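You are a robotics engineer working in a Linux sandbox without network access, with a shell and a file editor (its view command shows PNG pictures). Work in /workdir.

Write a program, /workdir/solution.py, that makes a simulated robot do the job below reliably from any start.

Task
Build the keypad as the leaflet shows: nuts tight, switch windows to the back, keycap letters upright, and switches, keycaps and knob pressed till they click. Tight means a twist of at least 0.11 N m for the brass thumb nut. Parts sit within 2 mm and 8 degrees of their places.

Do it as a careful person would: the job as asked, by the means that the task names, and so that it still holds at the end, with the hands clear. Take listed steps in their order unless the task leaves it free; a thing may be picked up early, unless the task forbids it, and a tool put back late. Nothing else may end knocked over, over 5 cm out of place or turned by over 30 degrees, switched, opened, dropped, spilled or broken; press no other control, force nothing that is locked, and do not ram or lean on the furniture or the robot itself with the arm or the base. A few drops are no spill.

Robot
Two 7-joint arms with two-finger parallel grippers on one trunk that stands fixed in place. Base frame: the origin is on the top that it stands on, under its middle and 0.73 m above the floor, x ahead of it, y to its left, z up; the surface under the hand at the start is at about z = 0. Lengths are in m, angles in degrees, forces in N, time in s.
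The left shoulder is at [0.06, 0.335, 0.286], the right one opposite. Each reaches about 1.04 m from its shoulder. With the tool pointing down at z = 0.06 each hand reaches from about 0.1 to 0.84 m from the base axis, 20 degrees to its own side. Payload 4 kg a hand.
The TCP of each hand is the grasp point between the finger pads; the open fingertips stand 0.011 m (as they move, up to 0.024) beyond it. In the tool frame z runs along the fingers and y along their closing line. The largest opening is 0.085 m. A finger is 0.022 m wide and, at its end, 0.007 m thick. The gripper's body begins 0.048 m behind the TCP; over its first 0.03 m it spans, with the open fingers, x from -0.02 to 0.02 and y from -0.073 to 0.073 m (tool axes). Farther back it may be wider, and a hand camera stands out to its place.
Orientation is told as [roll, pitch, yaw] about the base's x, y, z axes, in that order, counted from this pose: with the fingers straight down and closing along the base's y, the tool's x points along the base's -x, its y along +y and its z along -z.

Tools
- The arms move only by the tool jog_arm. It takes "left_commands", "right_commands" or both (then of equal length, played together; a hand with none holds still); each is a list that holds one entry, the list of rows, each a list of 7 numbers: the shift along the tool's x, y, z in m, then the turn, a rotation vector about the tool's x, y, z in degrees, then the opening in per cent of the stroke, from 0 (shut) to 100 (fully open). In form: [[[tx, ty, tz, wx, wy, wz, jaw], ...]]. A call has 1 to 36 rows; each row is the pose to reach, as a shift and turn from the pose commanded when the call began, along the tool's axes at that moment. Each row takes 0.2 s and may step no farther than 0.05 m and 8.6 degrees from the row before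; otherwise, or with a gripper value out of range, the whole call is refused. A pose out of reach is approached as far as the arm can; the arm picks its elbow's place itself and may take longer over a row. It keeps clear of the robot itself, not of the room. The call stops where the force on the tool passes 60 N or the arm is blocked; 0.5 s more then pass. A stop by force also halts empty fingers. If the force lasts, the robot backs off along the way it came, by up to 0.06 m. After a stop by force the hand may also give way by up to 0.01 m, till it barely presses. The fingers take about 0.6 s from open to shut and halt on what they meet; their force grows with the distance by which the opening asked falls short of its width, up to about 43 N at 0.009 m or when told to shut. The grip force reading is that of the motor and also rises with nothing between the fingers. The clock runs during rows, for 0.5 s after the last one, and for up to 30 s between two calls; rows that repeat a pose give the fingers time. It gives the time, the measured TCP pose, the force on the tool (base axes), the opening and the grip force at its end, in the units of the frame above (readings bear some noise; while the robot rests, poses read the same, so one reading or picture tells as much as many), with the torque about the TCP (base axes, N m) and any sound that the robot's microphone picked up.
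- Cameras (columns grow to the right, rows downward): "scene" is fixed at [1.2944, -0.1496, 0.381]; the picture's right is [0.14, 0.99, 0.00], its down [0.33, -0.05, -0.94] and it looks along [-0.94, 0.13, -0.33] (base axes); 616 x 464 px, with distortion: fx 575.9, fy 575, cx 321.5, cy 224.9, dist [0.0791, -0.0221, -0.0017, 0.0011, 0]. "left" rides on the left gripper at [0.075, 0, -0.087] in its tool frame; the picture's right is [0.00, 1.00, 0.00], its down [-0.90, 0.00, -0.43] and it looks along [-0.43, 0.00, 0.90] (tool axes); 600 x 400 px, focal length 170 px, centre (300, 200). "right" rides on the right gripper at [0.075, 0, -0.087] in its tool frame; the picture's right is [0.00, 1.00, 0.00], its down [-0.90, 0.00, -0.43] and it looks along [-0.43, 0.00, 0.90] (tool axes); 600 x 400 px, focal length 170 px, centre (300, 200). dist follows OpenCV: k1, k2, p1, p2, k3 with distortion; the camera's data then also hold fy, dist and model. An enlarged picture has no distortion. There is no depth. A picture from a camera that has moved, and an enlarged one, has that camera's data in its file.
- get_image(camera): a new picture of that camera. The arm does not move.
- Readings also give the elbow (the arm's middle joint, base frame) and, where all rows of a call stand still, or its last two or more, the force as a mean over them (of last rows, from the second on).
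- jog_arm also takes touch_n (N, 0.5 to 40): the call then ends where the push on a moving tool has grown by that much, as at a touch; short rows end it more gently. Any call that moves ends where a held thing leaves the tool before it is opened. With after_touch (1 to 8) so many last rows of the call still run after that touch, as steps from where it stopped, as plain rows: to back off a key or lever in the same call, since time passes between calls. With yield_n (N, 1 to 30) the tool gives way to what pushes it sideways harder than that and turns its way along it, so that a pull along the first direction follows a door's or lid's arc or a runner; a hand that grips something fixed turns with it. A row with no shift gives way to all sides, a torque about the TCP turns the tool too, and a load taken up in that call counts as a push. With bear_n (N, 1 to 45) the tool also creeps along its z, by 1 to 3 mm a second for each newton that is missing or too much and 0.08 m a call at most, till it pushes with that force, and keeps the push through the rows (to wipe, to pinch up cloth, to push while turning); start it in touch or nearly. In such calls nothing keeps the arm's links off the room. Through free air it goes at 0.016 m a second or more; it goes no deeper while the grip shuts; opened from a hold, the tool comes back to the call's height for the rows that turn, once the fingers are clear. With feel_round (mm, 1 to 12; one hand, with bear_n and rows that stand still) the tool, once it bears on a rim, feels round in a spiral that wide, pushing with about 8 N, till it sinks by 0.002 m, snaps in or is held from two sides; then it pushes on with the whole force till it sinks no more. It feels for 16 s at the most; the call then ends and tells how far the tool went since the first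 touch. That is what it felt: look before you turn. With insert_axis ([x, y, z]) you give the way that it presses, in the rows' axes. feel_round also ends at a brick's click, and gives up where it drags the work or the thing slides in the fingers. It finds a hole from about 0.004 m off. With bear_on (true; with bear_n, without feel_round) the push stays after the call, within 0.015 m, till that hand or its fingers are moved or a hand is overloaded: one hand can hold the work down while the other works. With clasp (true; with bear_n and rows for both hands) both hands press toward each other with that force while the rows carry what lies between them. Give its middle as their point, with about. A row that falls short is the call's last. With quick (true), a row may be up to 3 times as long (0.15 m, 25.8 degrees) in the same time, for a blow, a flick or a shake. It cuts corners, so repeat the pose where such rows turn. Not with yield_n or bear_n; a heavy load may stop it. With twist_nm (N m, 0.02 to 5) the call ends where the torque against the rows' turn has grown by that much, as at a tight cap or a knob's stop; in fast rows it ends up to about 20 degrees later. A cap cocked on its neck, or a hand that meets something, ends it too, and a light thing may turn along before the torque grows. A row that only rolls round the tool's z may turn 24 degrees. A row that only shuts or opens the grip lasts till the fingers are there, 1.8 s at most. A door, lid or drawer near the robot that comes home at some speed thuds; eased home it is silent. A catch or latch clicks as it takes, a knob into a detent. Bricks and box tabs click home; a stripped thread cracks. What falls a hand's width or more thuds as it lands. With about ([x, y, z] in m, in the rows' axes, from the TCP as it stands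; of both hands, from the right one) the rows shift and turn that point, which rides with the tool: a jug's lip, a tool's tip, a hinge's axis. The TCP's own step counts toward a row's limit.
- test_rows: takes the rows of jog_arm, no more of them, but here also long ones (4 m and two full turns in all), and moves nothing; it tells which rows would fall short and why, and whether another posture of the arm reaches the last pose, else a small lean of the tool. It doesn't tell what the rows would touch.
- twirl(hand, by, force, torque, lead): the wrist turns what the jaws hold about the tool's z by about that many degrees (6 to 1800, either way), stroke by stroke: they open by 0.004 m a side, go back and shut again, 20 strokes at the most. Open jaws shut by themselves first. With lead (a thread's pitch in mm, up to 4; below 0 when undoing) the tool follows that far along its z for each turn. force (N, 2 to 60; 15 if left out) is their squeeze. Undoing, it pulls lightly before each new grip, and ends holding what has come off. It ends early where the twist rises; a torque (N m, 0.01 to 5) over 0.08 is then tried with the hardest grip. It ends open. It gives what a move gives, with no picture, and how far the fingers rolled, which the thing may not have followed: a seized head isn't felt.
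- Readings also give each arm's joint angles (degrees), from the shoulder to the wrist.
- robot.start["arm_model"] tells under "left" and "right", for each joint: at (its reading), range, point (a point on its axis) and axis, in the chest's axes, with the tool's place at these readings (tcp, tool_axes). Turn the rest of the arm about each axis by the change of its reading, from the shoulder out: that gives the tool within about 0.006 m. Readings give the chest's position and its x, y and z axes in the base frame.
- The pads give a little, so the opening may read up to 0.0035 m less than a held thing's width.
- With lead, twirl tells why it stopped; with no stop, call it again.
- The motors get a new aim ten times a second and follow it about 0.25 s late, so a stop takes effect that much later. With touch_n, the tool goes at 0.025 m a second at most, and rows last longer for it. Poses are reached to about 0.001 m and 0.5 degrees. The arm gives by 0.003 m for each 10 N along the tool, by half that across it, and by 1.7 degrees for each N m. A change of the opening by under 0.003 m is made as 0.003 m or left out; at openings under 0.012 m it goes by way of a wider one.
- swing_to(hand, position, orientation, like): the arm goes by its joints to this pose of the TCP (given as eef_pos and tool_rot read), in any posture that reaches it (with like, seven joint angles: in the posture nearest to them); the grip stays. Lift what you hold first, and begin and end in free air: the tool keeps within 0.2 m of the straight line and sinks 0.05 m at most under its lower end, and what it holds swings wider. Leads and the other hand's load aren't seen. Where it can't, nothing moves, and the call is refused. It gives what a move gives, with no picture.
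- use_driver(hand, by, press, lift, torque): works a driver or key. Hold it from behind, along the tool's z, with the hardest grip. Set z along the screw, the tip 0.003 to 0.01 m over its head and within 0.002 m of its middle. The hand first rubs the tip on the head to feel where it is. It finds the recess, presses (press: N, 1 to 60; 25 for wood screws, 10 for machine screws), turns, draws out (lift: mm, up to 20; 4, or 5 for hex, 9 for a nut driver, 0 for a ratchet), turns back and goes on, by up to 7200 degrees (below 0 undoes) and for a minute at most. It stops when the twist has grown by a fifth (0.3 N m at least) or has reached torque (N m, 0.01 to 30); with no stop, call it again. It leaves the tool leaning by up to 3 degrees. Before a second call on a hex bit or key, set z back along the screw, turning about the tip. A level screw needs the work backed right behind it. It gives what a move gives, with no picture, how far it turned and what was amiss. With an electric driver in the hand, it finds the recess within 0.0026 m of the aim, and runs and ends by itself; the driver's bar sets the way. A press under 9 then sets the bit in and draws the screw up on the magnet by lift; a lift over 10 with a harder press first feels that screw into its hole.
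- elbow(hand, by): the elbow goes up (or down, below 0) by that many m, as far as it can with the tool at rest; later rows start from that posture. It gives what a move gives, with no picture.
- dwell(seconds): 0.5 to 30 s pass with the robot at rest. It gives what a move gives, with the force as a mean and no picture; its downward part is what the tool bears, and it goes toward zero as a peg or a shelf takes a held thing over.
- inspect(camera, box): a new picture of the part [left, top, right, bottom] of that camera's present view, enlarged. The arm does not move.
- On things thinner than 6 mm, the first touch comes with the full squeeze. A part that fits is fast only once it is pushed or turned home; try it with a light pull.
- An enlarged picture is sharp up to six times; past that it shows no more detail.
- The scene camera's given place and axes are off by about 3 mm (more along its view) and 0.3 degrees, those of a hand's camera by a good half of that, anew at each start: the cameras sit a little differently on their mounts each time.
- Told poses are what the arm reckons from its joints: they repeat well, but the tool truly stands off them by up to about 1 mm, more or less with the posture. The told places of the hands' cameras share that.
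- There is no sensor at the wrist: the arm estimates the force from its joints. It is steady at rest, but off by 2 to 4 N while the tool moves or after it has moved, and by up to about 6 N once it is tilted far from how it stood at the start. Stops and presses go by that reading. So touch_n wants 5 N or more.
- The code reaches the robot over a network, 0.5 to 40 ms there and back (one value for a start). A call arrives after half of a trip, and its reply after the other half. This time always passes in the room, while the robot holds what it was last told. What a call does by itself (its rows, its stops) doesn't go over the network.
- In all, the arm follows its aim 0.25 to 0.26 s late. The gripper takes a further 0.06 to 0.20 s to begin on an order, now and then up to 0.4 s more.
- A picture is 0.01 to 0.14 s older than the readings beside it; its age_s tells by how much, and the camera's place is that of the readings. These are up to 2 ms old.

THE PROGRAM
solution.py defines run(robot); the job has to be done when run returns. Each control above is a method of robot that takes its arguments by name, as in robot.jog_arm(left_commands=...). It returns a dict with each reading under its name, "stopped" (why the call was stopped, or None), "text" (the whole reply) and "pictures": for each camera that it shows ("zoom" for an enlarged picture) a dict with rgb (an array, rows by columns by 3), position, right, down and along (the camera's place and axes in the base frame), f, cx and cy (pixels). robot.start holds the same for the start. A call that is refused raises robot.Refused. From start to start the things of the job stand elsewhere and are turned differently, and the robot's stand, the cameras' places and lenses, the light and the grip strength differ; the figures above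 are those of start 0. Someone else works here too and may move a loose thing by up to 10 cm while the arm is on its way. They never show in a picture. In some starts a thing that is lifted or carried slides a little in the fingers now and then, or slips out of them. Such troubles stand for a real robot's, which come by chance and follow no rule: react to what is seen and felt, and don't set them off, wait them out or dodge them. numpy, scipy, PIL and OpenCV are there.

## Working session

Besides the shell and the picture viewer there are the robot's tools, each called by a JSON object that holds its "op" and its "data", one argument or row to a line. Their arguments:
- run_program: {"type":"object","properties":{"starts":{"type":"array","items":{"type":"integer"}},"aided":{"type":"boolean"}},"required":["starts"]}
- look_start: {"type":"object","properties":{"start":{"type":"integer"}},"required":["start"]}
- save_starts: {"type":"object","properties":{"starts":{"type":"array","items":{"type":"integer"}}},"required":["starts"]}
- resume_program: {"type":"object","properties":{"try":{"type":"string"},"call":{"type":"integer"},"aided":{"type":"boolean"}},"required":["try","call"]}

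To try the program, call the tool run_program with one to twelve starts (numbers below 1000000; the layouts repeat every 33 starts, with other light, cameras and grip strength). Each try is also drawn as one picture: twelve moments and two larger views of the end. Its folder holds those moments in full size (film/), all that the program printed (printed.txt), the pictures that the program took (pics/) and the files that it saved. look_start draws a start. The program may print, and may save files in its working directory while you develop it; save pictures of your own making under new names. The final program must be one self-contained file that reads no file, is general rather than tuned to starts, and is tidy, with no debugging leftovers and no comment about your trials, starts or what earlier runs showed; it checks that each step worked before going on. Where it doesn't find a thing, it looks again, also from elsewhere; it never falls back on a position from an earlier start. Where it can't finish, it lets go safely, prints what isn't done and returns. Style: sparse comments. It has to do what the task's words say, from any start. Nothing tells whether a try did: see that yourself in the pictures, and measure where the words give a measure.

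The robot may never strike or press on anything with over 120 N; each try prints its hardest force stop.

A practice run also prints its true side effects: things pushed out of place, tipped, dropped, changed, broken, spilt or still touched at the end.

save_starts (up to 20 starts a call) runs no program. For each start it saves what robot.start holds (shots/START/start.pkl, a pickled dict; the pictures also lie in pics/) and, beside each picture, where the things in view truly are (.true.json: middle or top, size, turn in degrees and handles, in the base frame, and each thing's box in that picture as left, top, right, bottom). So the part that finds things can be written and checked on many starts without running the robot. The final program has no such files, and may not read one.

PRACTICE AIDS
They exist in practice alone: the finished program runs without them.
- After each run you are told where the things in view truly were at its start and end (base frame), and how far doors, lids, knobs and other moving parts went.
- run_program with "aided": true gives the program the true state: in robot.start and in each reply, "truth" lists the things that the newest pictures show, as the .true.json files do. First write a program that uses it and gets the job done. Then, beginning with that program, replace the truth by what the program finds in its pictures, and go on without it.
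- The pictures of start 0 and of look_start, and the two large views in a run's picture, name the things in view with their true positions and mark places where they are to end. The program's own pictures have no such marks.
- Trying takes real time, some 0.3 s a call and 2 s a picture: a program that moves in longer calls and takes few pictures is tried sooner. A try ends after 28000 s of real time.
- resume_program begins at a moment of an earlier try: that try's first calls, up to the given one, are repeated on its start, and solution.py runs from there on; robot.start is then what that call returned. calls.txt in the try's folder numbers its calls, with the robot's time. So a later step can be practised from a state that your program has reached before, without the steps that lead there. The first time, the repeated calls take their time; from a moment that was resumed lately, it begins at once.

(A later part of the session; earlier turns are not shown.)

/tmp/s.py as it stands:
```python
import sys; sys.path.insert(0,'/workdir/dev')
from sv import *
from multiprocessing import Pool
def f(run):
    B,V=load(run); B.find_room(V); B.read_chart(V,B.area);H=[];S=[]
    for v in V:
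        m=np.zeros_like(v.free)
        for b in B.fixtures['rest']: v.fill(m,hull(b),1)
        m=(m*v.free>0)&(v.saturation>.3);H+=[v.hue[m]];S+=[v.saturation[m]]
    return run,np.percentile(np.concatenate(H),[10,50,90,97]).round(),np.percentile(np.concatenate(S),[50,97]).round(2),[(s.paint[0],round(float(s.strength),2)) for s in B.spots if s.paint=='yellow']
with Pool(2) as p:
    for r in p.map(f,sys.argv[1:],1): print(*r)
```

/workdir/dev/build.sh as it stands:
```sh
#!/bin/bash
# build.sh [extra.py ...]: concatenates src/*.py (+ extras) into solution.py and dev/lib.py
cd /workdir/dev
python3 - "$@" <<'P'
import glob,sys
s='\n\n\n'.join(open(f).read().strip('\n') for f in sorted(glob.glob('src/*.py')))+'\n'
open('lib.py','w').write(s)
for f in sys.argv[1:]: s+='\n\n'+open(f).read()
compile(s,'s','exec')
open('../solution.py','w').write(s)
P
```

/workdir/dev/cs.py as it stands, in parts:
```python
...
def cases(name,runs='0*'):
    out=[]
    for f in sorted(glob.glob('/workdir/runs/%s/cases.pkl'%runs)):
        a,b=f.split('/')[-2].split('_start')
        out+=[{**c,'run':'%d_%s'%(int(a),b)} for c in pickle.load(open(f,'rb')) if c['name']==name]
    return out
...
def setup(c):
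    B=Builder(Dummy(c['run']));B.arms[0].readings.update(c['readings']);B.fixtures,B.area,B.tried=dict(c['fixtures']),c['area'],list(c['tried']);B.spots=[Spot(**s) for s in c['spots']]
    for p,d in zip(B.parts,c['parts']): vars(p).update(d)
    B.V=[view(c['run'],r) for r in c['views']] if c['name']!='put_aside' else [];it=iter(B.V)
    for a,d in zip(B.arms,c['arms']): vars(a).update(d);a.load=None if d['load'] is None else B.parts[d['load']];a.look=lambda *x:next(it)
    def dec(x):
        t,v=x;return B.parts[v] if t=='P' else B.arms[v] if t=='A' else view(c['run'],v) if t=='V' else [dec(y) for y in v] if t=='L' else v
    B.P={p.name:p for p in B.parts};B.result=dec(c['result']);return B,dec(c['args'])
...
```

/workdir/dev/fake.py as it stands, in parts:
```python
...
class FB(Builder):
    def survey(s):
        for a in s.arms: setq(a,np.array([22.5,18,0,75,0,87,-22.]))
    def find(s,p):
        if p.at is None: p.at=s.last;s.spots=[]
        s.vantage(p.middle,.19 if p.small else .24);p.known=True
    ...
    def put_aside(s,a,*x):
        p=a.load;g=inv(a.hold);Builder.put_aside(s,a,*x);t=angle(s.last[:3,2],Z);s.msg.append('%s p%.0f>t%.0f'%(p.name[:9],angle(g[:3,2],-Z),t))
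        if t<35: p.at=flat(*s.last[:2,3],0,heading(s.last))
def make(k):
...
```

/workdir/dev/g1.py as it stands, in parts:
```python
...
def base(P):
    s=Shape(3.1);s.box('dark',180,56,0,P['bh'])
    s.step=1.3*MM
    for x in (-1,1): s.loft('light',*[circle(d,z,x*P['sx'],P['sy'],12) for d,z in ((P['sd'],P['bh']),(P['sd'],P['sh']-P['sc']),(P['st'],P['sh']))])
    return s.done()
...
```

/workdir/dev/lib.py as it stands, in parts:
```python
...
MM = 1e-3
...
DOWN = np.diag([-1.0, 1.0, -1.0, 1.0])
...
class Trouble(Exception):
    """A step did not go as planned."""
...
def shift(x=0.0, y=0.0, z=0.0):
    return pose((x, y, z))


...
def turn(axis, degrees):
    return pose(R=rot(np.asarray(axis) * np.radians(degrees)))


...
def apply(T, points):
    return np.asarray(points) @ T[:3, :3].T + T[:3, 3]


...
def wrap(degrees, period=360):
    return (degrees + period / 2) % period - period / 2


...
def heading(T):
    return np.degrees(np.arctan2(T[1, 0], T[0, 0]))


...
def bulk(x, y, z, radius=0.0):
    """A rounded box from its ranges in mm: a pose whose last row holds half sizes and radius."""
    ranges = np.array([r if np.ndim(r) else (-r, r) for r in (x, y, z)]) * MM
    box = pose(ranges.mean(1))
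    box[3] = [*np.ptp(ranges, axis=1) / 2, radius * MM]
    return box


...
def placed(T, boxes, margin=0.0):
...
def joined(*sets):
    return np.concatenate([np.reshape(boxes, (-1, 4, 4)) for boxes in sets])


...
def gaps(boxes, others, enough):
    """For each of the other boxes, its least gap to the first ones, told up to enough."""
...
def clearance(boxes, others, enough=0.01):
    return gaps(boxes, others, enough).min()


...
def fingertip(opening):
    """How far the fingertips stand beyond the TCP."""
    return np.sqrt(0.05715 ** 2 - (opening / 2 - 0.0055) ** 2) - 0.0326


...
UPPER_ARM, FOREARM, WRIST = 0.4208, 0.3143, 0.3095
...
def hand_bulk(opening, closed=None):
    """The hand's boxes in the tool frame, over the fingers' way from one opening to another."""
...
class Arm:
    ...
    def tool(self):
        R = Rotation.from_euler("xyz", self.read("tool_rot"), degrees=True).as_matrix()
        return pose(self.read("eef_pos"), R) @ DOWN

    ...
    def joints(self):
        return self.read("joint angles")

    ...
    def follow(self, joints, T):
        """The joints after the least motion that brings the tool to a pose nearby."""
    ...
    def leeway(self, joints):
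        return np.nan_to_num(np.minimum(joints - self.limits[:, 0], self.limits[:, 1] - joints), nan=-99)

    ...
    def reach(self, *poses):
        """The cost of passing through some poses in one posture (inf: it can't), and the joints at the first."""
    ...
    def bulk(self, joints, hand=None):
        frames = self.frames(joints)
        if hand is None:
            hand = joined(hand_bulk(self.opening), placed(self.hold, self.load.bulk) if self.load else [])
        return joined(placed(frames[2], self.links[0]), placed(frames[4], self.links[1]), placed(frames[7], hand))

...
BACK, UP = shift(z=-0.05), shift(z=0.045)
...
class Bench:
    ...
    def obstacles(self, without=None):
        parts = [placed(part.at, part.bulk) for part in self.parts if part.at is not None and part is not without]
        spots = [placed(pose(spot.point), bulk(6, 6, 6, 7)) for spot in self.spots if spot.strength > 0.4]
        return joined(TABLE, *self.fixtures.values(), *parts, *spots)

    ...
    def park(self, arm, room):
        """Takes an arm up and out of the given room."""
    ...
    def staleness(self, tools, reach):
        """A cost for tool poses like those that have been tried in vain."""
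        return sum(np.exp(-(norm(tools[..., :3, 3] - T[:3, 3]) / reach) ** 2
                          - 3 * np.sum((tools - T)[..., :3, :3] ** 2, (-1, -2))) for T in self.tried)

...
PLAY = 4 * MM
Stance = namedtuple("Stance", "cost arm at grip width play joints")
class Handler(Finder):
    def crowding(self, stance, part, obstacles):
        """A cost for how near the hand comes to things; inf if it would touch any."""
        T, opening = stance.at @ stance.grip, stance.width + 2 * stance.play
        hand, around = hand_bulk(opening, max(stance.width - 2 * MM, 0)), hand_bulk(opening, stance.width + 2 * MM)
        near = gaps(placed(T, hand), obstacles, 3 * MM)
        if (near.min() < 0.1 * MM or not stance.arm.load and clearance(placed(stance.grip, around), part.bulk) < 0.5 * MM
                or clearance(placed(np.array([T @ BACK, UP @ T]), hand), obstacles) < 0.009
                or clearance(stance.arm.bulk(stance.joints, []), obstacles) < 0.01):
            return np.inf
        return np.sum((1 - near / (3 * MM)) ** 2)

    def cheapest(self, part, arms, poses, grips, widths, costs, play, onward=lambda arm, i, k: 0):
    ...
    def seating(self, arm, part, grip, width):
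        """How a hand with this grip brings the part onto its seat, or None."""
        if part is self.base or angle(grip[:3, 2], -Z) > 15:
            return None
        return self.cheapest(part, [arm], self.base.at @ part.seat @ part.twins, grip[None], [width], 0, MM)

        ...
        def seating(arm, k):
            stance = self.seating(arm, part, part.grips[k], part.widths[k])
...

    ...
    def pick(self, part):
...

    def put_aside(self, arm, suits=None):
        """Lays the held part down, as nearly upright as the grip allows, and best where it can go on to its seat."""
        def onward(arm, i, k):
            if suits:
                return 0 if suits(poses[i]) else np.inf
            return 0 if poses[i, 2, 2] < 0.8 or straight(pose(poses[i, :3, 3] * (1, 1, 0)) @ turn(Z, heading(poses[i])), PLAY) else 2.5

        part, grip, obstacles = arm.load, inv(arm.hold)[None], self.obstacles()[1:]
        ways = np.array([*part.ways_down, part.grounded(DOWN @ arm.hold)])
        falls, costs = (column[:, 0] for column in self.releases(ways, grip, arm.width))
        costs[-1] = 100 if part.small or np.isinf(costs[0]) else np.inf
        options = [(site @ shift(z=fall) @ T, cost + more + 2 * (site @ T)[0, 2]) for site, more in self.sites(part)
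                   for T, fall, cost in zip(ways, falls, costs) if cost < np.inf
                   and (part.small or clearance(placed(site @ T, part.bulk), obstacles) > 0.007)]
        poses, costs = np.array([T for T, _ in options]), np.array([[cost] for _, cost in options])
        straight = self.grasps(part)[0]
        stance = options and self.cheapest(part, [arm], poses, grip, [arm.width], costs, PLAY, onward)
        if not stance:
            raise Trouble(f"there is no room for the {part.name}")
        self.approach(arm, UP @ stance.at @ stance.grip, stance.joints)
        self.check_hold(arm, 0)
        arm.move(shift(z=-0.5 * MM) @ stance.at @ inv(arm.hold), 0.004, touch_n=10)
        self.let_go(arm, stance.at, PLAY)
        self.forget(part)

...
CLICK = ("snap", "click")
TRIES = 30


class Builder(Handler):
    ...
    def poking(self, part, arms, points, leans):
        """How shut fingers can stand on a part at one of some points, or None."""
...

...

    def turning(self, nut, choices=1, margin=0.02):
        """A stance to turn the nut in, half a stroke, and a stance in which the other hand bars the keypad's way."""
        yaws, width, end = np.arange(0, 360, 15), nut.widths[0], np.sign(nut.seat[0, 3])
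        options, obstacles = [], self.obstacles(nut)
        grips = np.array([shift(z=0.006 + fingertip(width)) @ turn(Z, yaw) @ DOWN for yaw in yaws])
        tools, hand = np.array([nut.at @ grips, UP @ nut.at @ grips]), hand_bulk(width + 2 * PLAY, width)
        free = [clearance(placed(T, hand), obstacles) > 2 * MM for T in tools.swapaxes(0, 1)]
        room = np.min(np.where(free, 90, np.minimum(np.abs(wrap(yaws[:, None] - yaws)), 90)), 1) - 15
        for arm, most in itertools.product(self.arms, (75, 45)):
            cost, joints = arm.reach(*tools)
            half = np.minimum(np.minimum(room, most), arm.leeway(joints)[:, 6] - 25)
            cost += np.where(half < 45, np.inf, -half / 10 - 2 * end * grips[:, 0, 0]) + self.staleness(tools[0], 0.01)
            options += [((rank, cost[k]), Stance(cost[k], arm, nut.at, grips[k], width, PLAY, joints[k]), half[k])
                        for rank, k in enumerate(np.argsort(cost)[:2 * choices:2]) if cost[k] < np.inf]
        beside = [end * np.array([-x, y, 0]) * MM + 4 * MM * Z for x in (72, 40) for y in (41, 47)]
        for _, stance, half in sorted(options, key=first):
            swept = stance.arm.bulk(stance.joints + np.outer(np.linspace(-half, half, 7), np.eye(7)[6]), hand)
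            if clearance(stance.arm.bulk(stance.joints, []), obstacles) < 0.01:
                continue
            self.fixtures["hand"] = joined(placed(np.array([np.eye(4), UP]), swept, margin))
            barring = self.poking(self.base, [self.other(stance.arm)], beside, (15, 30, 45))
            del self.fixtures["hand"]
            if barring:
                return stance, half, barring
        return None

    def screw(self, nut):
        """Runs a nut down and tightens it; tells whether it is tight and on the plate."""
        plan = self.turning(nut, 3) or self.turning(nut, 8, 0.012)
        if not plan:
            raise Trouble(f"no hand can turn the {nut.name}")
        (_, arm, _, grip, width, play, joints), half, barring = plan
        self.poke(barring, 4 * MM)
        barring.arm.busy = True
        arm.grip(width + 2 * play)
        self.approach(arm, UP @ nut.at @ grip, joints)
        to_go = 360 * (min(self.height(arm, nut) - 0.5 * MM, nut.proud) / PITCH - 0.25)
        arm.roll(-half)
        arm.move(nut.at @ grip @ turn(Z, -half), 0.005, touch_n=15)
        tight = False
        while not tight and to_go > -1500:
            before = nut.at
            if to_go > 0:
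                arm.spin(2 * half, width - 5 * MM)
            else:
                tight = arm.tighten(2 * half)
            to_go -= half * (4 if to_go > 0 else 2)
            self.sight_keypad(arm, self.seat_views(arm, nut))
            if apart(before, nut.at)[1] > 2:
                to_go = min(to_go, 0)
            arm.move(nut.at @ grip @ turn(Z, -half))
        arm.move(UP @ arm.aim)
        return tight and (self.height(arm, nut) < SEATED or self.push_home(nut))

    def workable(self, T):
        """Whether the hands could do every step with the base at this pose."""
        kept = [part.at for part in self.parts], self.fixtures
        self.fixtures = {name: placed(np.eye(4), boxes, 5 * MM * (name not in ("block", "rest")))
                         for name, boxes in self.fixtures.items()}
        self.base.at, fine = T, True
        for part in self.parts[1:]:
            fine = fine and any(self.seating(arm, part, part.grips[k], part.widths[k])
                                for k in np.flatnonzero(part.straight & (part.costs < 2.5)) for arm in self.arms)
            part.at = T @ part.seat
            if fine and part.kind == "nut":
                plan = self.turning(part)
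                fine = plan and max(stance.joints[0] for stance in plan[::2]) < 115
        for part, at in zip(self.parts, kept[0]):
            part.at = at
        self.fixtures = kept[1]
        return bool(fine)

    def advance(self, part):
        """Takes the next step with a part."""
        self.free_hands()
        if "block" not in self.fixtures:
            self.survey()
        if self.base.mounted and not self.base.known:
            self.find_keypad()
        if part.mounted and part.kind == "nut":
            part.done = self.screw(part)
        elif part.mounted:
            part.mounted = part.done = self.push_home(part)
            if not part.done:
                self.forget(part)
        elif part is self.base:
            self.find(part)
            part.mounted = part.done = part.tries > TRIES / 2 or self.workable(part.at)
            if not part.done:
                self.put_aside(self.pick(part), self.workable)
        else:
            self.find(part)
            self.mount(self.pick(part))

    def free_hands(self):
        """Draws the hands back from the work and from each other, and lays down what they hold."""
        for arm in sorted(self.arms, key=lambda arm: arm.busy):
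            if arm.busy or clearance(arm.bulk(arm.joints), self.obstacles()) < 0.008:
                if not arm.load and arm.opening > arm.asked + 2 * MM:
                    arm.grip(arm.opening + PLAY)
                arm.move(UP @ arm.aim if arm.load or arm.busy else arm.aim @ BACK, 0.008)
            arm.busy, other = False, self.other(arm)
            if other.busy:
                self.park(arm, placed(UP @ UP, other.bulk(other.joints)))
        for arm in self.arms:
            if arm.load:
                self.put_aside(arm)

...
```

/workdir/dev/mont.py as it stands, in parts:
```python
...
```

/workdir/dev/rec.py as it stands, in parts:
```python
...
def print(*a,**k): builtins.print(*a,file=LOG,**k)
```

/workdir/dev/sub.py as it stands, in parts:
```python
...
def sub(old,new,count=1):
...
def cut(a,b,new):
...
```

```bash
cd /workdir/dev; awk '/^#3[2-9][0-9] /' ../runs/033_start125/log.txt | cut -c1-200 | head -40; grep TROUBLE ../runs/033_start125/log.txt | cut -d' ' -f3- | sort | uniq -c
```

```text
#320 t402/694 identify right nut [219.7 356.7   0. ] y1 t0  
#320 t402/694 plan right nut r c1.0 lean0 pitch0 tip[0.  0.  1.5]  
#324 t405/696 review right nut [219.8 356.8  -0. ] y2 t0 ag0.91  
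#329 t411/701 check_hold w15.8 ag0.75 d[-0.2 -0.3  0.2] r[-0.1 -1.9  0. ]  
#333 t417/708 sight_keypad [229.1 -16.2  -0. ] y-36 t0 ag0.91 d[1.1 0.2 0. ] r[-0. -0.  0.]  
#336 t419/710 check_hold w15.8 ag0.81 d[-0.1  0.1  0.1] r[ 0.  -0.1 -0. ]  
#337   jog err [ 0.   0.4 -3. ] F [-0.58 -0.18 -9.82] None []
#343 t427/720 sight_keypad [229.2 -16.1  -0. ] y-36 t0 ag0.96 d[0.  0.1 0. ] r[-0.  -0.   0.1]  
#343 t427/720 height right nut 4.47 ag0.83 d[0.  0.1 0.1] r[-0.2 -0.1 -0.1]  
#343 t427/720 turning l c-9.5 lean0 pitch0 tip[0. 0. 6.] half75 / r c4.8 lean45 pitch45 tip[-72.   47.   10.7]  
#344 TROUBLE right nut : the right arm has no free way
#344 t428/724 turning l c-9.5 lean0 pitch0 tip[0. 0. 6.] half75 / r c4.9 lean45 pitch45 tip[-72.   47.   10.3]  
#345 TROUBLE right nut : the right arm has no free way
#345 t432/730 turning l c-9.5 lean0 pitch0 tip[0. 0. 6.] half75 / r c5.4 lean45 pitch45 tip[-72.   47.   10.7]  
#346 TROUBLE right nut : the right arm has no free way
#346 t436/736 turning l c-9.5 lean0 pitch0 tip[0. 0. 6.] half75 / r c7.8 lean45 pitch45 tip[-72.   47.   10.7]  
#347 TROUBLE right nut : the right arm has no free way
#347 t441/743 turning l c-9.5 lean0 pitch0 tip[0. 0. 6.] half75 / r c7.9 lean45 pitch45 tip[-72.   47.   10.3]  
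#348 TROUBLE right nut : the right arm has no free way
#348 t445/748 turning l c-9.5 lean0 pitch0 tip[0. 0. 6.] half75 / r c8.4 lean45 pitch45 tip[-72.   47.   10.7]  
#349 TROUBLE right nut : the right arm has no free way
#349 t449/755 turning l c-9.5 lean0 pitch0 tip[0. 0. 6.] half75 / r c10.8 lean45 pitch45 tip[-72.   47.   10.7]  
#350 TROUBLE right nut : the right arm has no free way
#350 t454/761 turning l c-9.5 lean0 pitch0 tip[0. 0. 6.] half75 / r c10.9 lean45 pitch45 tip[-72.   47.   10.3]  
#351 TROUBLE right nut : the right arm has no free way
#351 t458/766 turning l c-9.5 lean0 pitch0 tip[0. 0. 6.] half75 / r c11.4 lean45 pitch45 tip[-72.   47.   10.7]  
#352 TROUBLE right nut : the right arm has no free way
#352 t462/772 turning l c-9.5 lean0 pitch0 tip[0. 0. 6.] half75 / r c13.8 lean45 pitch45 tip[-72.   47.   10.7]  
#353 TROUBLE right nut : the right arm has no free way
#353 t466/781 turning l c-9.5 lean0 pitch0 tip[0. 0. 6.] half75 / r c13.9 lean45 pitch45 tip[-72.   47.   10.3]  
#354 TROUBLE right nut : the right arm has no free way
#354 t470/787 turning l c-9.5 lean0 pitch0 tip[0. 0. 6.] half75 / r c14.4 lean45 pitch45 tip[-72.   47.   10.7]  
#355 TROUBLE right nut : the right arm has no free way
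#355 t474/793 turning l c-9.5 lean0 pitch0 tip[0. 0. 6.] half75 / r c16.8 lean45 pitch45 tip[-72.   47.   10.7]  
#356 TROUBLE right nut : the right arm has no free way
#356 t479/800 turning l c-9.5 lean0 pitch0 tip[0. 0. 6.] half75 / r c16.9 lean45 pitch45 tip[-72.   47.   10.3]  
#357 TROUBLE right nut : the right arm has no free way
#357 t483/806 turning l c-9.5 lean0 pitch0 tip[0. 0. 6.] half75 / r c17.4 lean45 pitch45 tip[-72.   47.   10.7]  
#358 TROUBLE right nut : the right arm has no free way
#358 t487/812 turning l c-9.5 lean0 pitch0 tip[0. 0. 6.] half75 / r c19.8 lean45 pitch45 tip[-72.   47.   10.7]  
     29 right nut : the right arm has no free way
```

```bash
cd /workdir/dev; cat cs.py; cat fake.py
```

```text
"""cases: python3 - 30_36 ... < cs.py  replays (if needed) and archives pictures as jpg; cases()/setup() load them"""
from rp import *
import lib
from lib import *
from mont import mont
from cu import crop
from multiprocessing import Pool
import functools
def archive(n):
    R=Replay(n);f=R.d+'/cases.pkl'
    if not os.path.exists(f):
        g={};exec(compile(open('/workdir/dev/snap/%s.py'%n.split('_')[0]).read()+open('/workdir/dev/case.py').read(),'snap','exec'),g);g['overlay']=lambda *a:0;g['print']=lambda *a,**k:0;g['LIMIT']=1e9;g['Rec'].save=lambda s:0
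        R.log=R.log[:900]
        try: g['run'](R)
        except End as e: print(n,'END',e)
        pickle.dump(g['CASES'],open(f,'wb'))
    os.makedirs(R.d+'/jpg',exist_ok=True)
    for i,p in R.files.items():
        if 48<i<1500: cv2.imwrite(R.d+'/jpg/%d.jpg'%(i+1),cv2.imread(p),[1,95,cv2.IMWRITE_JPEG_SAMPLING_FACTOR,cv2.IMWRITE_JPEG_SAMPLING_FACTOR_444])
@functools.lru_cache(2)
def reclog(run): return pickle.load(open(folder(run)+'/rec.pkl','rb'))[:2]
def cases(name,runs='0*'):
    out=[]
    for f in sorted(glob.glob('/workdir/runs/%s/cases.pkl'%runs)):
        a,b=f.split('/')[-2].split('_start')
        out+=[{**c,'run':'%d_%s'%(int(a),b)} for c in pickle.load(open(f,'rb')) if c['name']==name]
    return out
def case(name,run,n): return [c for c in cases(name,os.path.basename(folder(run))) if c['n']<=n][-1]
def view(run,rec):
    n,mount,white,tool,op=rec;p=reclog(run)[1][n-1][2]['pictures']['zoom']
    return View({**p,'rgb':cv2.imread(folder(run)+'/jpg/%d.jpg'%n)[...,::-1].copy()},mount,white,tool,op)
KIT=lib.kit();lib.kit=lambda:KIT
class Dummy:
    Refused=KeyError
    def __init__(s,run): s.start=reclog(run)[0]
def setup(c):
    B=Builder(Dummy(c['run']));B.arms[0].readings.update(c['readings']);B.fixtures,B.area,B.tried=dict(c['fixtures']),c['area'],list(c['tried']);B.spots=[Spot(**s) for s in c['spots']]
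    for p,d in zip(B.parts,c['parts']): vars(p).update(d)
    B.V=[view(c['run'],r) for r in c['views']] if c['name']!='put_aside' else [];it=iter(B.V)
    for a,d in zip(B.arms,c['arms']): vars(a).update(d);a.load=None if d['load'] is None else B.parts[d['load']];a.look=lambda *x:next(it)
    def dec(x):
        t,v=x;return B.parts[v] if t=='P' else B.arms[v] if t=='A' else view(c['run'],v) if t=='V' else [dec(y) for y in v] if t=='L' else v
    B.P={p.name:p for p in B.parts};B.result=dec(c['result']);return B,dec(c['args'])
def tag(c): return '%s#%d'%(c['run'],c['n'])
def partof(c):
    for t,v in c['args'][1]:
        if t=='P': return KIT[v]
    for t,v in c['args'][1]:
        if t=='A' and c['arms'][v]['load'] is not None: return KIT[c['arms'][v]['load']]
def pmap(f,xs):
    with Pool(2) as p: return p.map(f,xs,1)
if __name__=='__main__': pmap(archive,sys.argv[1:])
"""kinematic fake: planner test on all layouts"""
from rp import *
import lib
from lib import *
from lay import things
from cu import tname
import time
class Fake:
    class Refused(Exception): pass
    def __init__(s,k): s.start=pickle.load(open(f'/workdir/shots/{k}/start.pkl','rb'))
def setq(a,q):
    assert np.isfinite(q).all() and a.leeway(q).min()>0,('unreachable',a.name,q)
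    T=a.frames(q)[7];r=a.readings;r[a.name+'_joint angles']=q;r[a.name+'_eef_pos']=T[:3,3];r[a.name+'_tool_rot']=Rotation.from_matrix((T@DOWN)[:3,:3]).as_euler('xyz',degrees=True);a.aim=T
def jog(a,poses,op=None,**o):
    for T in poses: setq(a,a.follow(a.joints,T))
    a.readings[a.name+'_gripper_width']=a.width if a.load else a.asked;return dict(stopped=None,text='',heard='snap')
def sw(a,q,T=None): a.readings['clock']+=np.abs(q-a.joints).max()/18+1;setq(a,q)
Arm.jog=jog;Arm.swing=sw;Arm.look=lambda *a:None;Arm.tighten=lambda *a:True
class FB(Builder):
    def survey(s):
        for a in s.arms: setq(a,np.array([22.5,18,0,75,0,87,-22.]))
    def find(s,p):
        if p.at is None: p.at=s.last;s.spots=[]
        s.vantage(p.middle,.19 if p.small else .24);p.known=True
    def let_go(s,a,T,pl): s.last=T;Builder.let_go(s,a,T,pl)
    def forget(s,p): p.known=False
    def study(s,sp): s.spots.remove(sp)
    def review(s,*a): pass
    def check_hold(s,a,*x): a.readings[a.name+'_gripper_width']=a.width
    def sight_keypad(s,*a): pass
    def height(s,*a): return 0
    def put_aside(s,a,*x):
        p=a.load;g=inv(a.hold);Builder.put_aside(s,a,*x);t=angle(s.last[:3,2],Z);s.msg.append('%s p%.0f>t%.0f'%(p.name[:9],angle(g[:3,2],-Z),t))
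        if t<35: p.at=flat(*s.last[:2,3],0,heading(s.last))
def make(k):
    B=FB(Fake(k));B.msg=[];T=things(k);B.arms[0].readings['clock']=0
    for t in T:
        P=flat(*t['centre'][:2],0,t['yaw'])
        if t['name']=='keypad leaflet':
            wall=turn(Z,90*round(t['yaw']/90));wall=wall@shift(y=max(wall[:3,1]@P[:3,3]+WALL,B.arms[0].shoulder[1]+.09))
            B.fixtures.update(leaflet=placed(P,LEAFLET,3*MM),wall=placed(wall,bulk(3000,(0,500),(0,2000))))
        if t['name']=='black parts block': B.fixtures['block']=placed(P,BLOCK)
        if t['name']=='board rest': B.fixtures['rest']=placed(P,REST)
    rng=np.random.default_rng(k)
    for p in B.parts:
        t=[t for t in T if t['name']==tname(p)]
        if t:
            t=t[0];T.remove(t);tilt=t['tilt']*p.small
            p.at=flat(*t['centre'][:2],max(t['foot_top_z'][0],0)+.016*(t['tilt']>1 and not p.small),t['yaw'])@p.lying(tilt,0)
    for p in B.parts:
        if p.at is None: p.at=flat(*list(B.sites(p))[4][0][:3,3],rng.uniform(0,360))
    return B
def one(k):
    B=make(k);lib.print=lambda m:'built' in str(m) or B.msg.append(str(m)[:50]);t0=time.time()
    try: B.survey();B.build();B.finish()
    except AssertionError as e:
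        import traceback;B.msg.append(str(e)+str([f.name for f in traceback.extract_tb(e.__traceback__)][2:-2]))
    return '%d cpu%.0f sw%.0f %s %s'%(k,time.time()-t0,B.arms[0].readings['clock'],[p.name for p in B.parts if not p.done][:1],list(dict.fromkeys(B.msg)))
if __name__=='__main__':
    from multiprocessing import Pool
    for r in Pool(2).imap(one,[int(a) for a in sys.argv[1:]] or range(33)): print(r,flush=True)
```

```bash
cd /workdir/dev; cat > /tmp/a.py <<'E'
from cs import *
np.set_printoptions(precision=3,suppress=True,linewidth=200)
C=[c for c in cases('park','033_start102')];print([(c['n'],c['args'][1][0]) for c in C][:5])
B,a=setup(C[0]);arm,room=a
for m in B.arms: print(m.name,m.joints,m.busy,m.tool[:3,3])
other=B.other(arm)
ob=joined(B.obstacles(),other.bulk(other.joints))
print('start gap obstacles',clearance(arm.bulk(arm.joints),B.obstacles(),.1),'other',clearance(arm.bulk(arm.joints),other.bulk(other.joints),.1))
print(gaps(other.bulk(other.joints),arm.bulk(arm.joints),.1)); print(gaps(B.obstacles(),arm.bulk(arm.joints),.1))
for (lean, elbow, wrist), bearing in itertools.product(((8, 98, 74), (0, 85, 60), (-20, 100, 50), (28, 45, 102)), (-25, 0, -60, -90, 12, 25)):
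    q=np.array([bearing, lean, 0, elbow, 0, wrist, np.clip(arm.joints[6], -90, 90)])
    print(q,round(clearance(arm.bulk(q),room,.1),3),round(clearance(arm.bulk(q),ob,.1),3))
print('-----125')
C=[c for c in cases('travel','033_start125')]
for c in C[:3]+C[-2:]:
    B,a=setup(c);arm,T,q=a;other=B.other(arm)
    g=arm.follow(q,T)
    print(arm.joints,g,T[:3,3],arm.leeway(g).min(),other.busy,other.joints)
    print(gaps(B.obstacles(),arm.bulk(g),.05),gaps(B.obstacles(),arm.bulk(arm.joints),.05).min())
print({k:round(clearance(arm.bulk(g),v,.1),3) for k,v in B.fixtures.items()})
E
OMP_NUM_THREADS=1 python3 - < /tmp/a.py
```

```text
[(414, ('A', 1)), (414, ('A', 1)), (414, ('A', 1)), (414, ('A', 1)), (414, ('A', 1))]
left [ 35.1  46.  -30.7 106.9  13.7  40.5 109.6] True [ 0.229 -0.031  0.034]
right [ 42.4  50.  -61.5 103.6  51.5  59.7  54.1] False [0.143 0.101 0.096]
start gap obstacles 0.03818149363249288 other -0.0031243072190533794
[ 0.089 -0.003  0.095  0.074  0.093  0.071  0.096  0.07   0.089  0.056  0.017  0.1    0.063  0.086  0.043]
[0.042 0.085 0.039 0.039 0.042 0.042 0.046 0.046 0.079 0.051 0.046 0.058 0.058 0.025 0.059]
[-25.    8.    0.   98.    0.   74.   54.1] 0.1 0.042
[ 0.   8.   0.  98.   0.  74.  54.1] 0.1 0.042
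[-60.    8.    0.   98.    0.   74.   54.1] 0.1 0.042
[-90.    8.    0.   98.    0.   74.   54.1] 0.1 0.042
[12.   8.   0.  98.   0.  74.  54.1] 0.098 0.042
[25.   8.   0.  98.   0.  74.  54.1] 0.012 0.042
[-25.    0.    0.   85.    0.   60.   54.1] 0.1 0.042
[ 0.   0.   0.  85.   0.  60.  54.1] 0.1 0.042
[-60.    0.    0.   85.    0.   60.   54.1] 0.1 0.042
[-90.    0.    0.   85.    0.   60.   54.1] 0.1 0.042
[12.   0.   0.  85.   0.  60.  54.1] 0.1 0.042
[25.   0.   0.  85.   0.  60.  54.1] 0.083 0.042
[-25.  -20.    0.  100.    0.   50.   54.1] 0.1 0.042
[  0.  -20.    0.  100.    0.   50.   54.1] 0.1 0.042
[-60.  -20.    0.  100.    0.   50.   54.1] 0.1 0.042
[-90.  -20.    0.  100.    0.   50.   54.1] 0.1 0.042
[ 12.  -20.    0.  100.    0.   50.   54.1] 0.1 0.042
[ 25.  -20.    0.  100.    0.   50.   54.1] 0.088 0.042
[-25.   28.    0.   45.    0.  102.   54.1] 0.1 0.042
[  0.   28.    0.   45.    0.  102.   54.1] 0.1 0.042
[-60.   28.    0.   45.    0.  102.   54.1] 0.1 0.042
[-90.   28.    0.   45.    0.  102.   54.1] 0.1 0.042
[ 12.   28.    0.   45.    0.  102.   54.1] 0.1 0.042
[ 25.   28.    0.   45.    0.  102.   54.1] 0.1 0.042
-----125
[ 45.1  25.1  -2.6 120.1  -1.2  34.1  67.3] [121.027  61.38   46.341  88.8    -2.072  66.829  60.743] [0.185 0.074 0.073] 50.170564377896866 False [-24.  -20.    0.7 100.1   0.4  49.9   1.2]
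[0.018 0.01  0.029 0.029 0.029 0.029 0.034 0.028 0.05  0.046 0.021 0.05  0.05  0.05  0.027] 0.04168451950782215
[ 45.1  25.1  -2.6 120.1  -1.2  34.1  67.3] [121.03   61.408  46.324  88.819  -2.086  66.788 -29.276] [0.185 0.074 0.072] 50.212147526382026 False [-24.  -20.    0.7 100.1   0.4  49.9   1.2]
[0.018 0.01  0.031 0.028 0.031 0.028 0.036 0.029 0.05  0.047 0.05  0.05  0.04  0.046 0.027] 0.04168451950782215
[ 45.1  25.1  -2.6 120.1  -1.2  34.1  67.3] [ 121.042   61.383   46.339   88.81    -2.075   66.82  -119.268] [0.185 0.074 0.073] 50.179502467742466 False [-24.  -20.    0.7 100.1   0.4  49.9   1.2]
[0.018 0.01  0.029 0.029 0.029 0.029 0.028 0.034 0.046 0.05  0.021 0.05  0.05  0.05  0.027] 0.04168451950782215
[ 45.1  25.1  -2.6 120.1  -1.2  34.1  67.3] [121.027  61.38   46.341  88.8    -2.072  66.829  60.743] [0.185 0.074 0.073] 50.170564377896866 False [-24.  -20.    0.7 100.1   0.4  49.9   1.2]
[0.018 0.01  0.029 0.029 0.029 0.029 0.034 0.028 0.05  0.046 0.021 0.05  0.05  0.05  0.027] 0.04168451950782215
[ 45.1  25.1  -2.6 120.1  -1.2  34.1  67.3] [121.03   61.408  46.324  88.819  -2.086  66.788 -29.276] [0.185 0.074 0.072] 50.212147526382026 False [-24.  -20.    0.7 100.1   0.4  49.9   1.2]
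[0.018 0.01  0.031 0.028 0.031 0.028 0.036 0.029 0.05  0.047 0.05  0.05  0.04  0.046 0.027] 0.04168451950782215
{'robot': np.float64(0.01), 'leaflet': np.float64(0.1), 'wall': np.float64(0.1), 'block': np.float64(0.1), 'rest': np.float64(0.097)}
```

View /workdir/runs/033_start102/film.png

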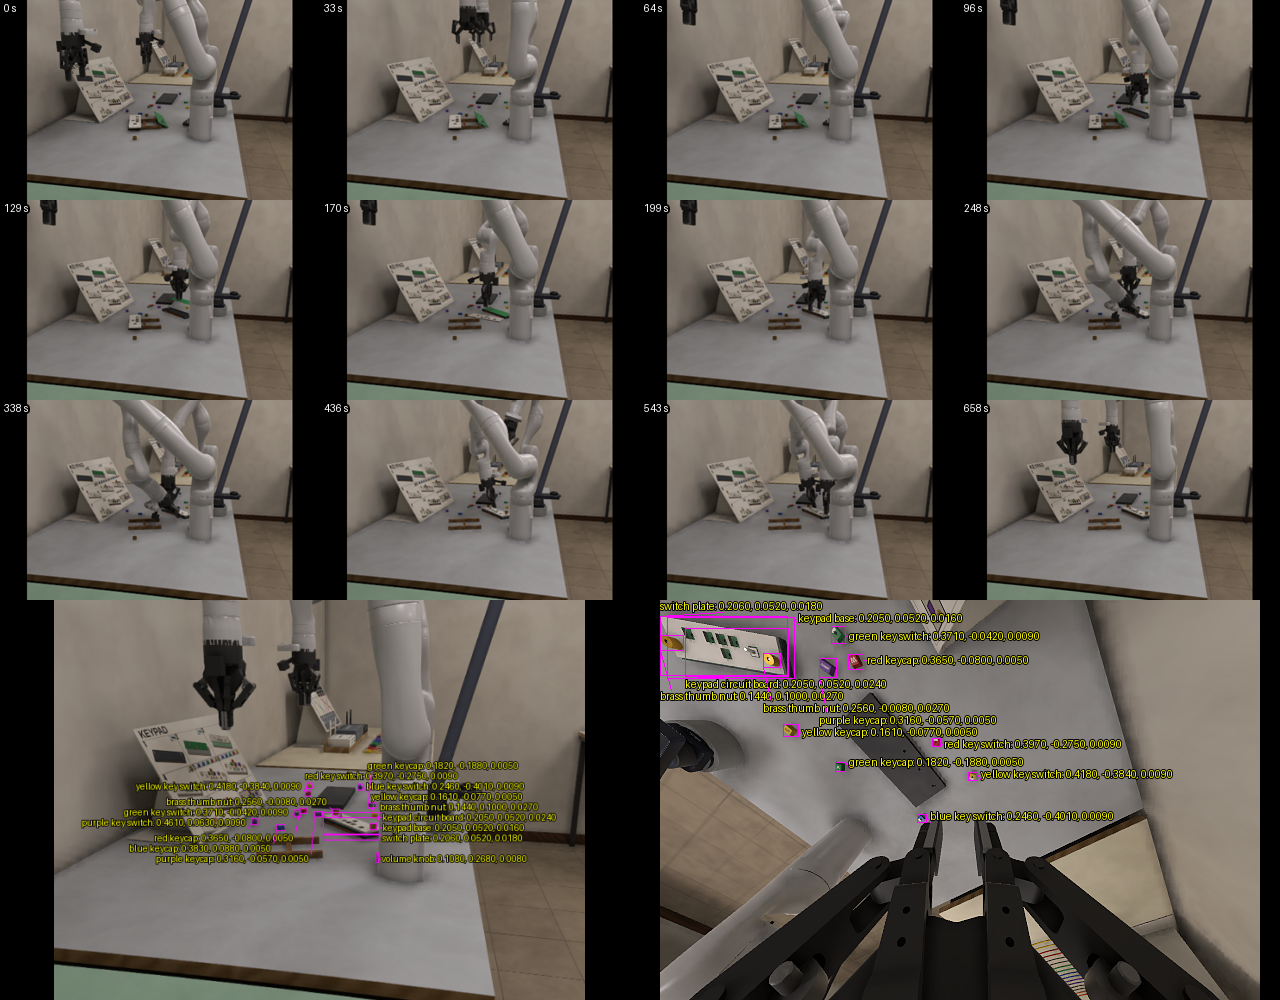

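```bash
cd /workdir/dev; grep -h "turning" ../runs/03[123]*/log.txt | grep -v " c[1-9][0-9]\." | awk '{print $4,$5,$(NF>0?0:0)}' | sed -E 's/.* turning ([lr]) c([-0-9.]+).*half([0-9]+) \/ [lr] c([-0-9.]+) lean([0-9]+).*/\1 \2 \3 \4 \5/' | awk '{printf "%s; ", $0} END {print ""}' | cut -c1-2500; grep -h "workable" ../runs/033*/log.txt | grep True | cut -c1-100
```

```text
l -8.0 75 1.9 30; l -9.5 75 3.7 45; l -9.5 75 2.0 30; l -8.0 75 3.6 45; r -9.5 75 3.2 30; r -5.5 45 0.9 15; l -9.2 73 1.3 15; r -5.5 45 1.2 15; l -9.5 75 0.6 15; r -9.4 75 3.8 30; l -9.4 75 2.7 30; r -8.8 75 3.4 30; l -9.5 75 0.7 15; r -9.2 75 0.9 15; r -5.5 45 0.8 15; l -9.5 75 0.7 15; r -9.5 75 3.7 45; r -8.5 75 0.7 15; l -9.5 75 0.7 15; l -8.9 75 1.6 30; l -8.9 75 1.7 30; l -8.0 68 0.6 15; l -9.5 75 0.6 15; l -8.2 72 1.1 15; r -8.4 75 0.6 15; l -8.6 75 0.5 15; l -9.4 75 1.1 15; l -9.5 75 1.0 15; l -8.5 75 1.7 30; l -8.1 71 0.7 15; l -8.9 75 1.3 15; l -9.5 75 0.7 15; r -9.5 75 3.4 30; r -7.8 75 2.0 30; r -9.5 75 1.1 15; l -8.0 75 1.7 30; r -8.9 75 0.7 15; l -9.4 75 1.0 15; r -9.5 75 1.9 30; r -7.3 74 0.8 15; r -9.2 75 6.2 45; r -6.5 45 1.3 15; l -5.3 75 1.6 30; r -9.3 75 3.5 30; l -8.9 75 0.6 15; l -9.4 75 3.0 15; l -8.2 75 1.3 15; l -8.2 75 1.8 30; l -6.8 75 2.6 15; r -5.3 45 0.8 15; l -5.4 45 1.9 30; l -9.5 75 4.8 45; l -9.5 75 4.9 45; l -9.5 75 5.4 45; l -9.5 75 7.8 45; l -9.5 75 7.9 45; l -9.5 75 8.4 45; r -9.5 75 0.6 15; l -9.1 75 0.7 15; l -8.9 75 1.7 30; l -9.5 75 2.1 30; l -8.9 75 0.8 15; r -9.5 75 0.7 15; r -9.3 75 5.8 45; l -6.4 73 2.1 30; 
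#77 t81/94 workable True [200.  45.   0.] y140 t0  
#90 t98/112 workable True [200.7  45.6  -0. ] y140 t0  
#64 t61/81 workable True [319.1 107.9  -0. ] y-25 t0  
#64 t63/75 workable True [ 256.7 -137.4    0.1] y-9 t0  
#76 t56/77 workable True [290. 180.   0.] y-120 t0  
#90 t72/97 workable True [290.2 180.5   0. ] y-120 t0  
#77 t73/90 workable True [470. -75.   0.] y-120 t0  
#91 t90/110 workable True [469.8 -74.8   0. ] y-120 t0  
#63 t46/70 workable True [231.5 -13.6  -0. ] y-34 t0  
#77 t64/84 workable True [ 365. -120.    0.] y-160 t0  
#90 t76/103 workable True [ 365.2 -120.3    0. ] y-160 t0  
#64 t63/77 workable True [ 288.7 -106.5    0.1] y-0 t0  
#64 t62/72 workable True [ 288.7 -106.2    0.1] y-0 t0  
#77 t66/85 workable True [305.  75.   0.] y160 t0  
#90 t79/104 workable True [305.7  74.8   0. ] y160 t0  
```

```bash
cd /workdir/dev; cat sub.py; cp -r src /tmp/src33; cat > /tmp/e.py <<'E'
from sub import *
cut('''    def turning(self, nut, choices=1''','''    def screw(self''','''    def turnings(self, nut, choices=1, margin=0.02):
        """Ways to turn a nut: a cost, a stance, half a stroke, and a stance in which the other hand bars the keypad's way."""
        yaws, width, end = np.arange(0, 360, 15), nut.widths[0], np.sign(nut.seat[0, 3])
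        options, obstacles = [], self.obstacles(nut)
        grips = np.array([shift(z=0.006 + fingertip(width)) @ turn(Z, yaw) @ DOWN for yaw in yaws])
        tools, hand = np.array([nut.at @ grips, UP @ nut.at @ grips]), hand_bulk(width + 2 * PLAY, width)
        free = [clearance(placed(T, hand), obstacles) > 2 * MM for T in tools.swapaxes(0, 1)]
        room = np.min(np.where(free, 90, np.minimum(np.abs(wrap(yaws[:, None] - yaws)), 90)), 1) - 15
        for arm, most in itertools.product(self.arms, (75, 45)):
            cost, joints = arm.reach(*tools)
            half = np.minimum(np.minimum(room, most), arm.leeway(joints)[:, 6] - 25)
            cost += np.where(half < 45, np.inf, (75 - half) / 20 + 1 - end * grips[:, 0, 0]) + self.staleness(tools[0], 0.01)
            options += [((rank, cost[k]), Stance(cost[k], arm, nut.at, grips[k], width, PLAY, joints[k]), half[k])
                        for rank, k in enumerate(np.argsort(cost)[:2 * choices:2]) if cost[k] < np.inf]
        beside = [end * np.array([-x, y, 0]) * MM + 4 * MM * Z for x in (72, 40) for y in (41, 47)]
        for _, stance, half in sorted(options, key=first):
            swept = stance.arm.bulk(stance.joints + np.outer(np.linspace(-half, half, 7), np.eye(7)[6]), hand)
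            if clearance(stance.arm.bulk(stance.joints, []), obstacles) < 0.01:
                continue
            self.fixtures["hand"] = joined(placed(np.array([np.eye(4), UP]), swept, margin))
            barring = self.poking(self.base, [self.other(stance.arm)], beside, (15, 30, 45))
            del self.fixtures["hand"]
            if barring:
                yield stance.cost + barring.cost, stance, half, barring

''')
sub('''        plan = self.turning(nut, 3) or self.turning(nut, 8, 0.012)
        if not plan:
            raise Trouble(f"no hand can turn the {nut.name}")
        (_, arm, _, grip, width, play, joints), half, barring = plan
''','''        plans = list(self.turnings(nut, 2)) or list(self.turnings(nut, 8, 0.012))
        if not plans:
            raise Trouble(f"no hand can turn the {nut.name}")
        _, (_, arm, _, grip, width, play, joints), half, barring = min(plans, key=first)
        self.tried += [nut.at @ grip, barring.at @ barring.grip]
''')
sub('''        if (near.min() < 0.1 * MM or not stance.arm.load and clearance(placed(stance.grip, around), part.bulk) < 0.5 * MM
                or clearance(placed(np.array([T @ BACK, UP @ T]), hand), obstacles) < 0.009
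                or clearance(stance.arm.bulk(stance.joints, []), obstacles) < 0.01):
            return np.inf
        return np.sum((1 - near / (3 * MM)) ** 2)
''','''        if (near.min() < 0.1 * MM or not stance.arm.load and clearance(placed(stance.grip, around), part.bulk) < 0.5 * MM
                or clearance(placed(np.array([T @ BACK, UP @ T]), hand), obstacles) < 0.009):
            return np.inf
        elbow_room = clearance(stance.arm.bulk(stance.joints, []), obstacles, 0.05)
        return np.sum((1 - near / (3 * MM)) ** 2) + (3 - 60 * elbow_room if elbow_room > 0.01 else np.inf)
''')
E
python3 - < /tmp/e.py
cat > /tmp/a.py <<'E'
from cs import *
np.set_printoptions(precision=3,suppress=True,linewidth=200)
B,a=setup(cases('park','033_start102')[0])
for arm in B.arms:
    for q in ([0,0,0,85,0,60,0],[0,30,0,85,0,60,0],[0,60,0,60,0,60,0],[0,80,0,30,0,60,0],[60,45,30,90,0,60,0]):
        print(q,{k:gaps(v,arm.bulk(np.array(q,float),[]),.1) for k,v in B.fixtures.items() if k in('robot','wall')})
E
bash build.sh; OMP_NUM_THREADS=1 python3 - < /tmp/a.py
```

```text
import glob
def sub(old,new,count=1):
    hits=[f for f in glob.glob('/workdir/dev/src/*.py') if old in open(f).read()]
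    assert len(hits)==1,(hits,old)
    s=open(hits[0]).read();assert count==0 or s.count(old)==count,(s.count(old),old)
    open(hits[0],'w').write(s.replace(old,new))
def cut(a,b,new):
    hits=[f for f in glob.glob('/workdir/dev/src/*.py') if a in open(f).read()]
    assert len(hits)==1,(hits,a)
    s=open(hits[0]).read();assert s.count(a)==1,a;i=s.index(a);j=s.index(b,i+1) if b else len(s)
    open(hits[0],'w').write(s[:i]+new+s[j:])
[0, 0, 0, 85, 0, 60, 0] {'robot': array([0.042, 0.1  ]), 'wall': array([0.1, 0.1])}
[0, 30, 0, 85, 0, 60, 0] {'robot': array([0.042, 0.1  ]), 'wall': array([0.1, 0.1])}
[0, 60, 0, 60, 0, 60, 0] {'robot': array([0.042, 0.1  ]), 'wall': array([ 0.1 , -0.03])}
[0, 80, 0, 30, 0, 60, 0] {'robot': array([0.042, 0.1  ]), 'wall': array([ 0.1  , -0.103])}
[60, 45, 30, 90, 0, 60, 0] {'robot': array([0.042, 0.1  ]), 'wall': array([0.1, 0.1])}
[0, 0, 0, 85, 0, 60, 0] {'robot': array([0.042, 0.1  ]), 'wall': array([0.1, 0.1])}
[0, 30, 0, 85, 0, 60, 0] {'robot': array([0.042, 0.1  ]), 'wall': array([0.1, 0.1])}
[0, 60, 0, 60, 0, 60, 0] {'robot': array([0.042, 0.1  ]), 'wall': array([ 0.1 , -0.03])}
[0, 80, 0, 30, 0, 60, 0] {'robot': array([0.042, 0.1  ]), 'wall': array([ 0.1  , -0.103])}
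[60, 45, 30, 90, 0, 60, 0] {'robot': array([0.042, 0.1  ]), 'wall': array([0.1, 0.1])}
```

```bash
cd /workdir/dev; cat > /tmp/e.py <<'E'
from sub import *
sub('''obstacles, 0.05)
        return np.sum((1 - near / (3 * MM)) ** 2) + (3 - 60 * elbow_room if''','''obstacles, 0.04)
        return np.sum((1 - near / (3 * MM)) ** 2) + (4 - 100 * elbow_room if''')
sub('''                yield stance.cost + barring.cost, stance, half, barring
''','''                crossed = stance.arm.side * (apply(barring.at @ barring.grip, -WRIST * Z) - nut.at[:3, 3])[1]
                yield stance.cost + barring.cost + 20 * max(crossed + 0.05, 0), stance, half, barring
''')
cut('''    def workable(self, T):''','''    def advance''','''    def awkwardness(self, T):
        """The cost of the hardest step with the base at this pose; inf if the hands can't do every step there."""
        kept = [part.at for part in self.parts], self.fixtures, self.tried
        self.fixtures = {name: placed(np.eye(4), boxes, 5 * MM * (name not in ("block", "rest")))
                         for name, boxes in self.fixtures.items()}
        self.base.at, self.tried, worst = T, [], EASY
        for part in self.parts[1:]:
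            seatings = (self.seating(arm, part, part.grips[k], part.widths[k])
                        for k in np.flatnonzero(part.straight & (part.costs < 2.5)) for arm in self.arms)
            if worst < np.inf and not any(seatings):
                worst = np.inf
            part.at, least = T @ part.seat, np.inf
            if worst < np.inf and part.kind == "nut":
                for cost, *_ in self.turnings(part):
                    if (least := min(least, cost)) < worst:
                        break
                worst = max(worst, least)
        for part, at in zip(self.parts, kept[0]):
            part.at = at
        self.fixtures, self.tried = kept[1:]
        return worst - EASY

''')
sub('''TRIES = 30
''','''TRIES = 30
EASY = 3.5
''')
sub('''            part.mounted = part.done = part.tries > TRIES / 2 or self.workable(part.at)
            if not part.done:
                self.put_aside(self.pick(part), self.workable)''','''            part.mounted = part.done = min(self.awkwardness(part.at), TRIES / 2) < part.tries
            if not part.done:
                self.put_aside(self.pick(part), self.awkwardness)''')
sub('''    def put_aside(self, arm, suits=None):''','''    def put_aside(self, arm, drawback=None):''')
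sub('''            if suits:
                return 0 if suits(poses[i]) else np.inf
''','''            if drawback:
                return 3 * drawback(poses[i])
''')
sub('''            if other.busy:
                self.park(arm, placed(UP @ UP, other.bulk(other.joints)))''','''            if other.busy:
                with suppress(Trouble):
                    self.park(arm, placed(UP @ UP, other.bulk(other.joints)))''')
E
python3 - < /tmp/e.py; bash build.sh
cat > /tmp/a.py <<'E'
from fake import *
from multiprocessing import Pool
def f(k):
    B=make(k);B.survey();t0=time.time();a=B.awkwardness(B.base.at);m='%d %s a%.1f'%(k,np.round([*B.base.at[:2,3]*1e3,heading(B.base.at)]),a)
    if a>=1:
        try:
            B.find(B.base);B.put_aside(B.pick(B.base),B.awkwardness);T=B.base.at
            m+=' -> %s a%.1f'%(np.round([*T[:2,3]*1e3,heading(T)]),B.awkwardness(T))
        except Trouble as e: m+=' '+str(e)
    return m+' cpu%.0f'%(time.time()-t0)
for r in Pool(2).imap(f,range(33)): print(r,flush=True)
E
OMP_NUM_THREADS=1 python3 - < /tmp/a.py
```

```text
0 [442. -14. -15.] a0.0 cpu1
1 [ 563.  108. -167.] a0.3 cpu2
2 [ 617. -121.  164.] a0.0 cpu1
3 [  98.  133. -105.] ainf -> [ 515.  -15. -160.] a0.0 cpu2
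4 [ 213.  -10. -115.] ainf -> [470.  60. 140.] a0.0 cpu5
5 [ 207. -155.   16.] a4.6 -> [380.   0. 120.] a0.0 cpu21
6 [240. 149. 165.] ainf -> [ 350. -120.  100.] a0.0 cpu6
7 [492. -61.   4.] a0.0 cpu1
8 [682. 178. -36.] ainf -> [395.   0. -40.] a0.0 cpu4
9 [170. 144.  92.] ainf -> [440.  15. 100.] a0.0 cpu5
10 [136. 148.  26.] a5.2 -> [ 395. -240.    0.] a0.0 cpu42
11 [ 479. -104.  -82.] a0.0 cpu1
12 [343.  79.   9.] a0.0 cpu1
13 [ 260.   79. -125.] a0.0 cpu1
14 [ 456.   17. -176.] a0.0 cpu1
15 [ 289. -106.    0.] a0.0 cpu1
16 [ 602.  -20. -120.] a0.0 cpu2
17 [319. 108. -25.] a1.6 -> [350.  75. -20.] a0.0 cpu6
18 [ 430.   77. -102.] a0.0 cpu2
19 [ 510.   13. -179.] a0.0 cpu1
20 [305. 243. -44.] ainf -> [335.  30. -80.] a0.0 cpu5
21 [ 257. -138.   -9.] a0.0 cpu1
22 [ 613.   10. -179.] ainf -> [425.   0. 140.] a0.0 cpu6
23 [ 775. -195.  158.] ainf -> [ 425. -195. -140.] a0.0 cpu8
24 [ 95. -41. -91.] ainf -> [440.  60. -40.] a0.0 cpu3
25 [ 230.  271. -151.] ainf -> [ 500.  -45. -140.] a0.0 cpu4
26 [231. -13. -34.] a1.1 -> [485.  30. -60.] a0.0 cpu6
27 [ 363. -242. -146.] ainf -> [ 365. -120. -160.] a0.0 cpu4
28 [ 375.  135. -108.] a0.0 cpu1
29 [596.   8. -97.] a0.0 cpu1
30 [428. 152.  -8.] a0.0 cpu1
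31 [ 357.  -41. -170.] a0.0 cpu1
32 [209.  87. 120.] ainf -> [ 320. -300.  -60.] a0.0 cpu47
```

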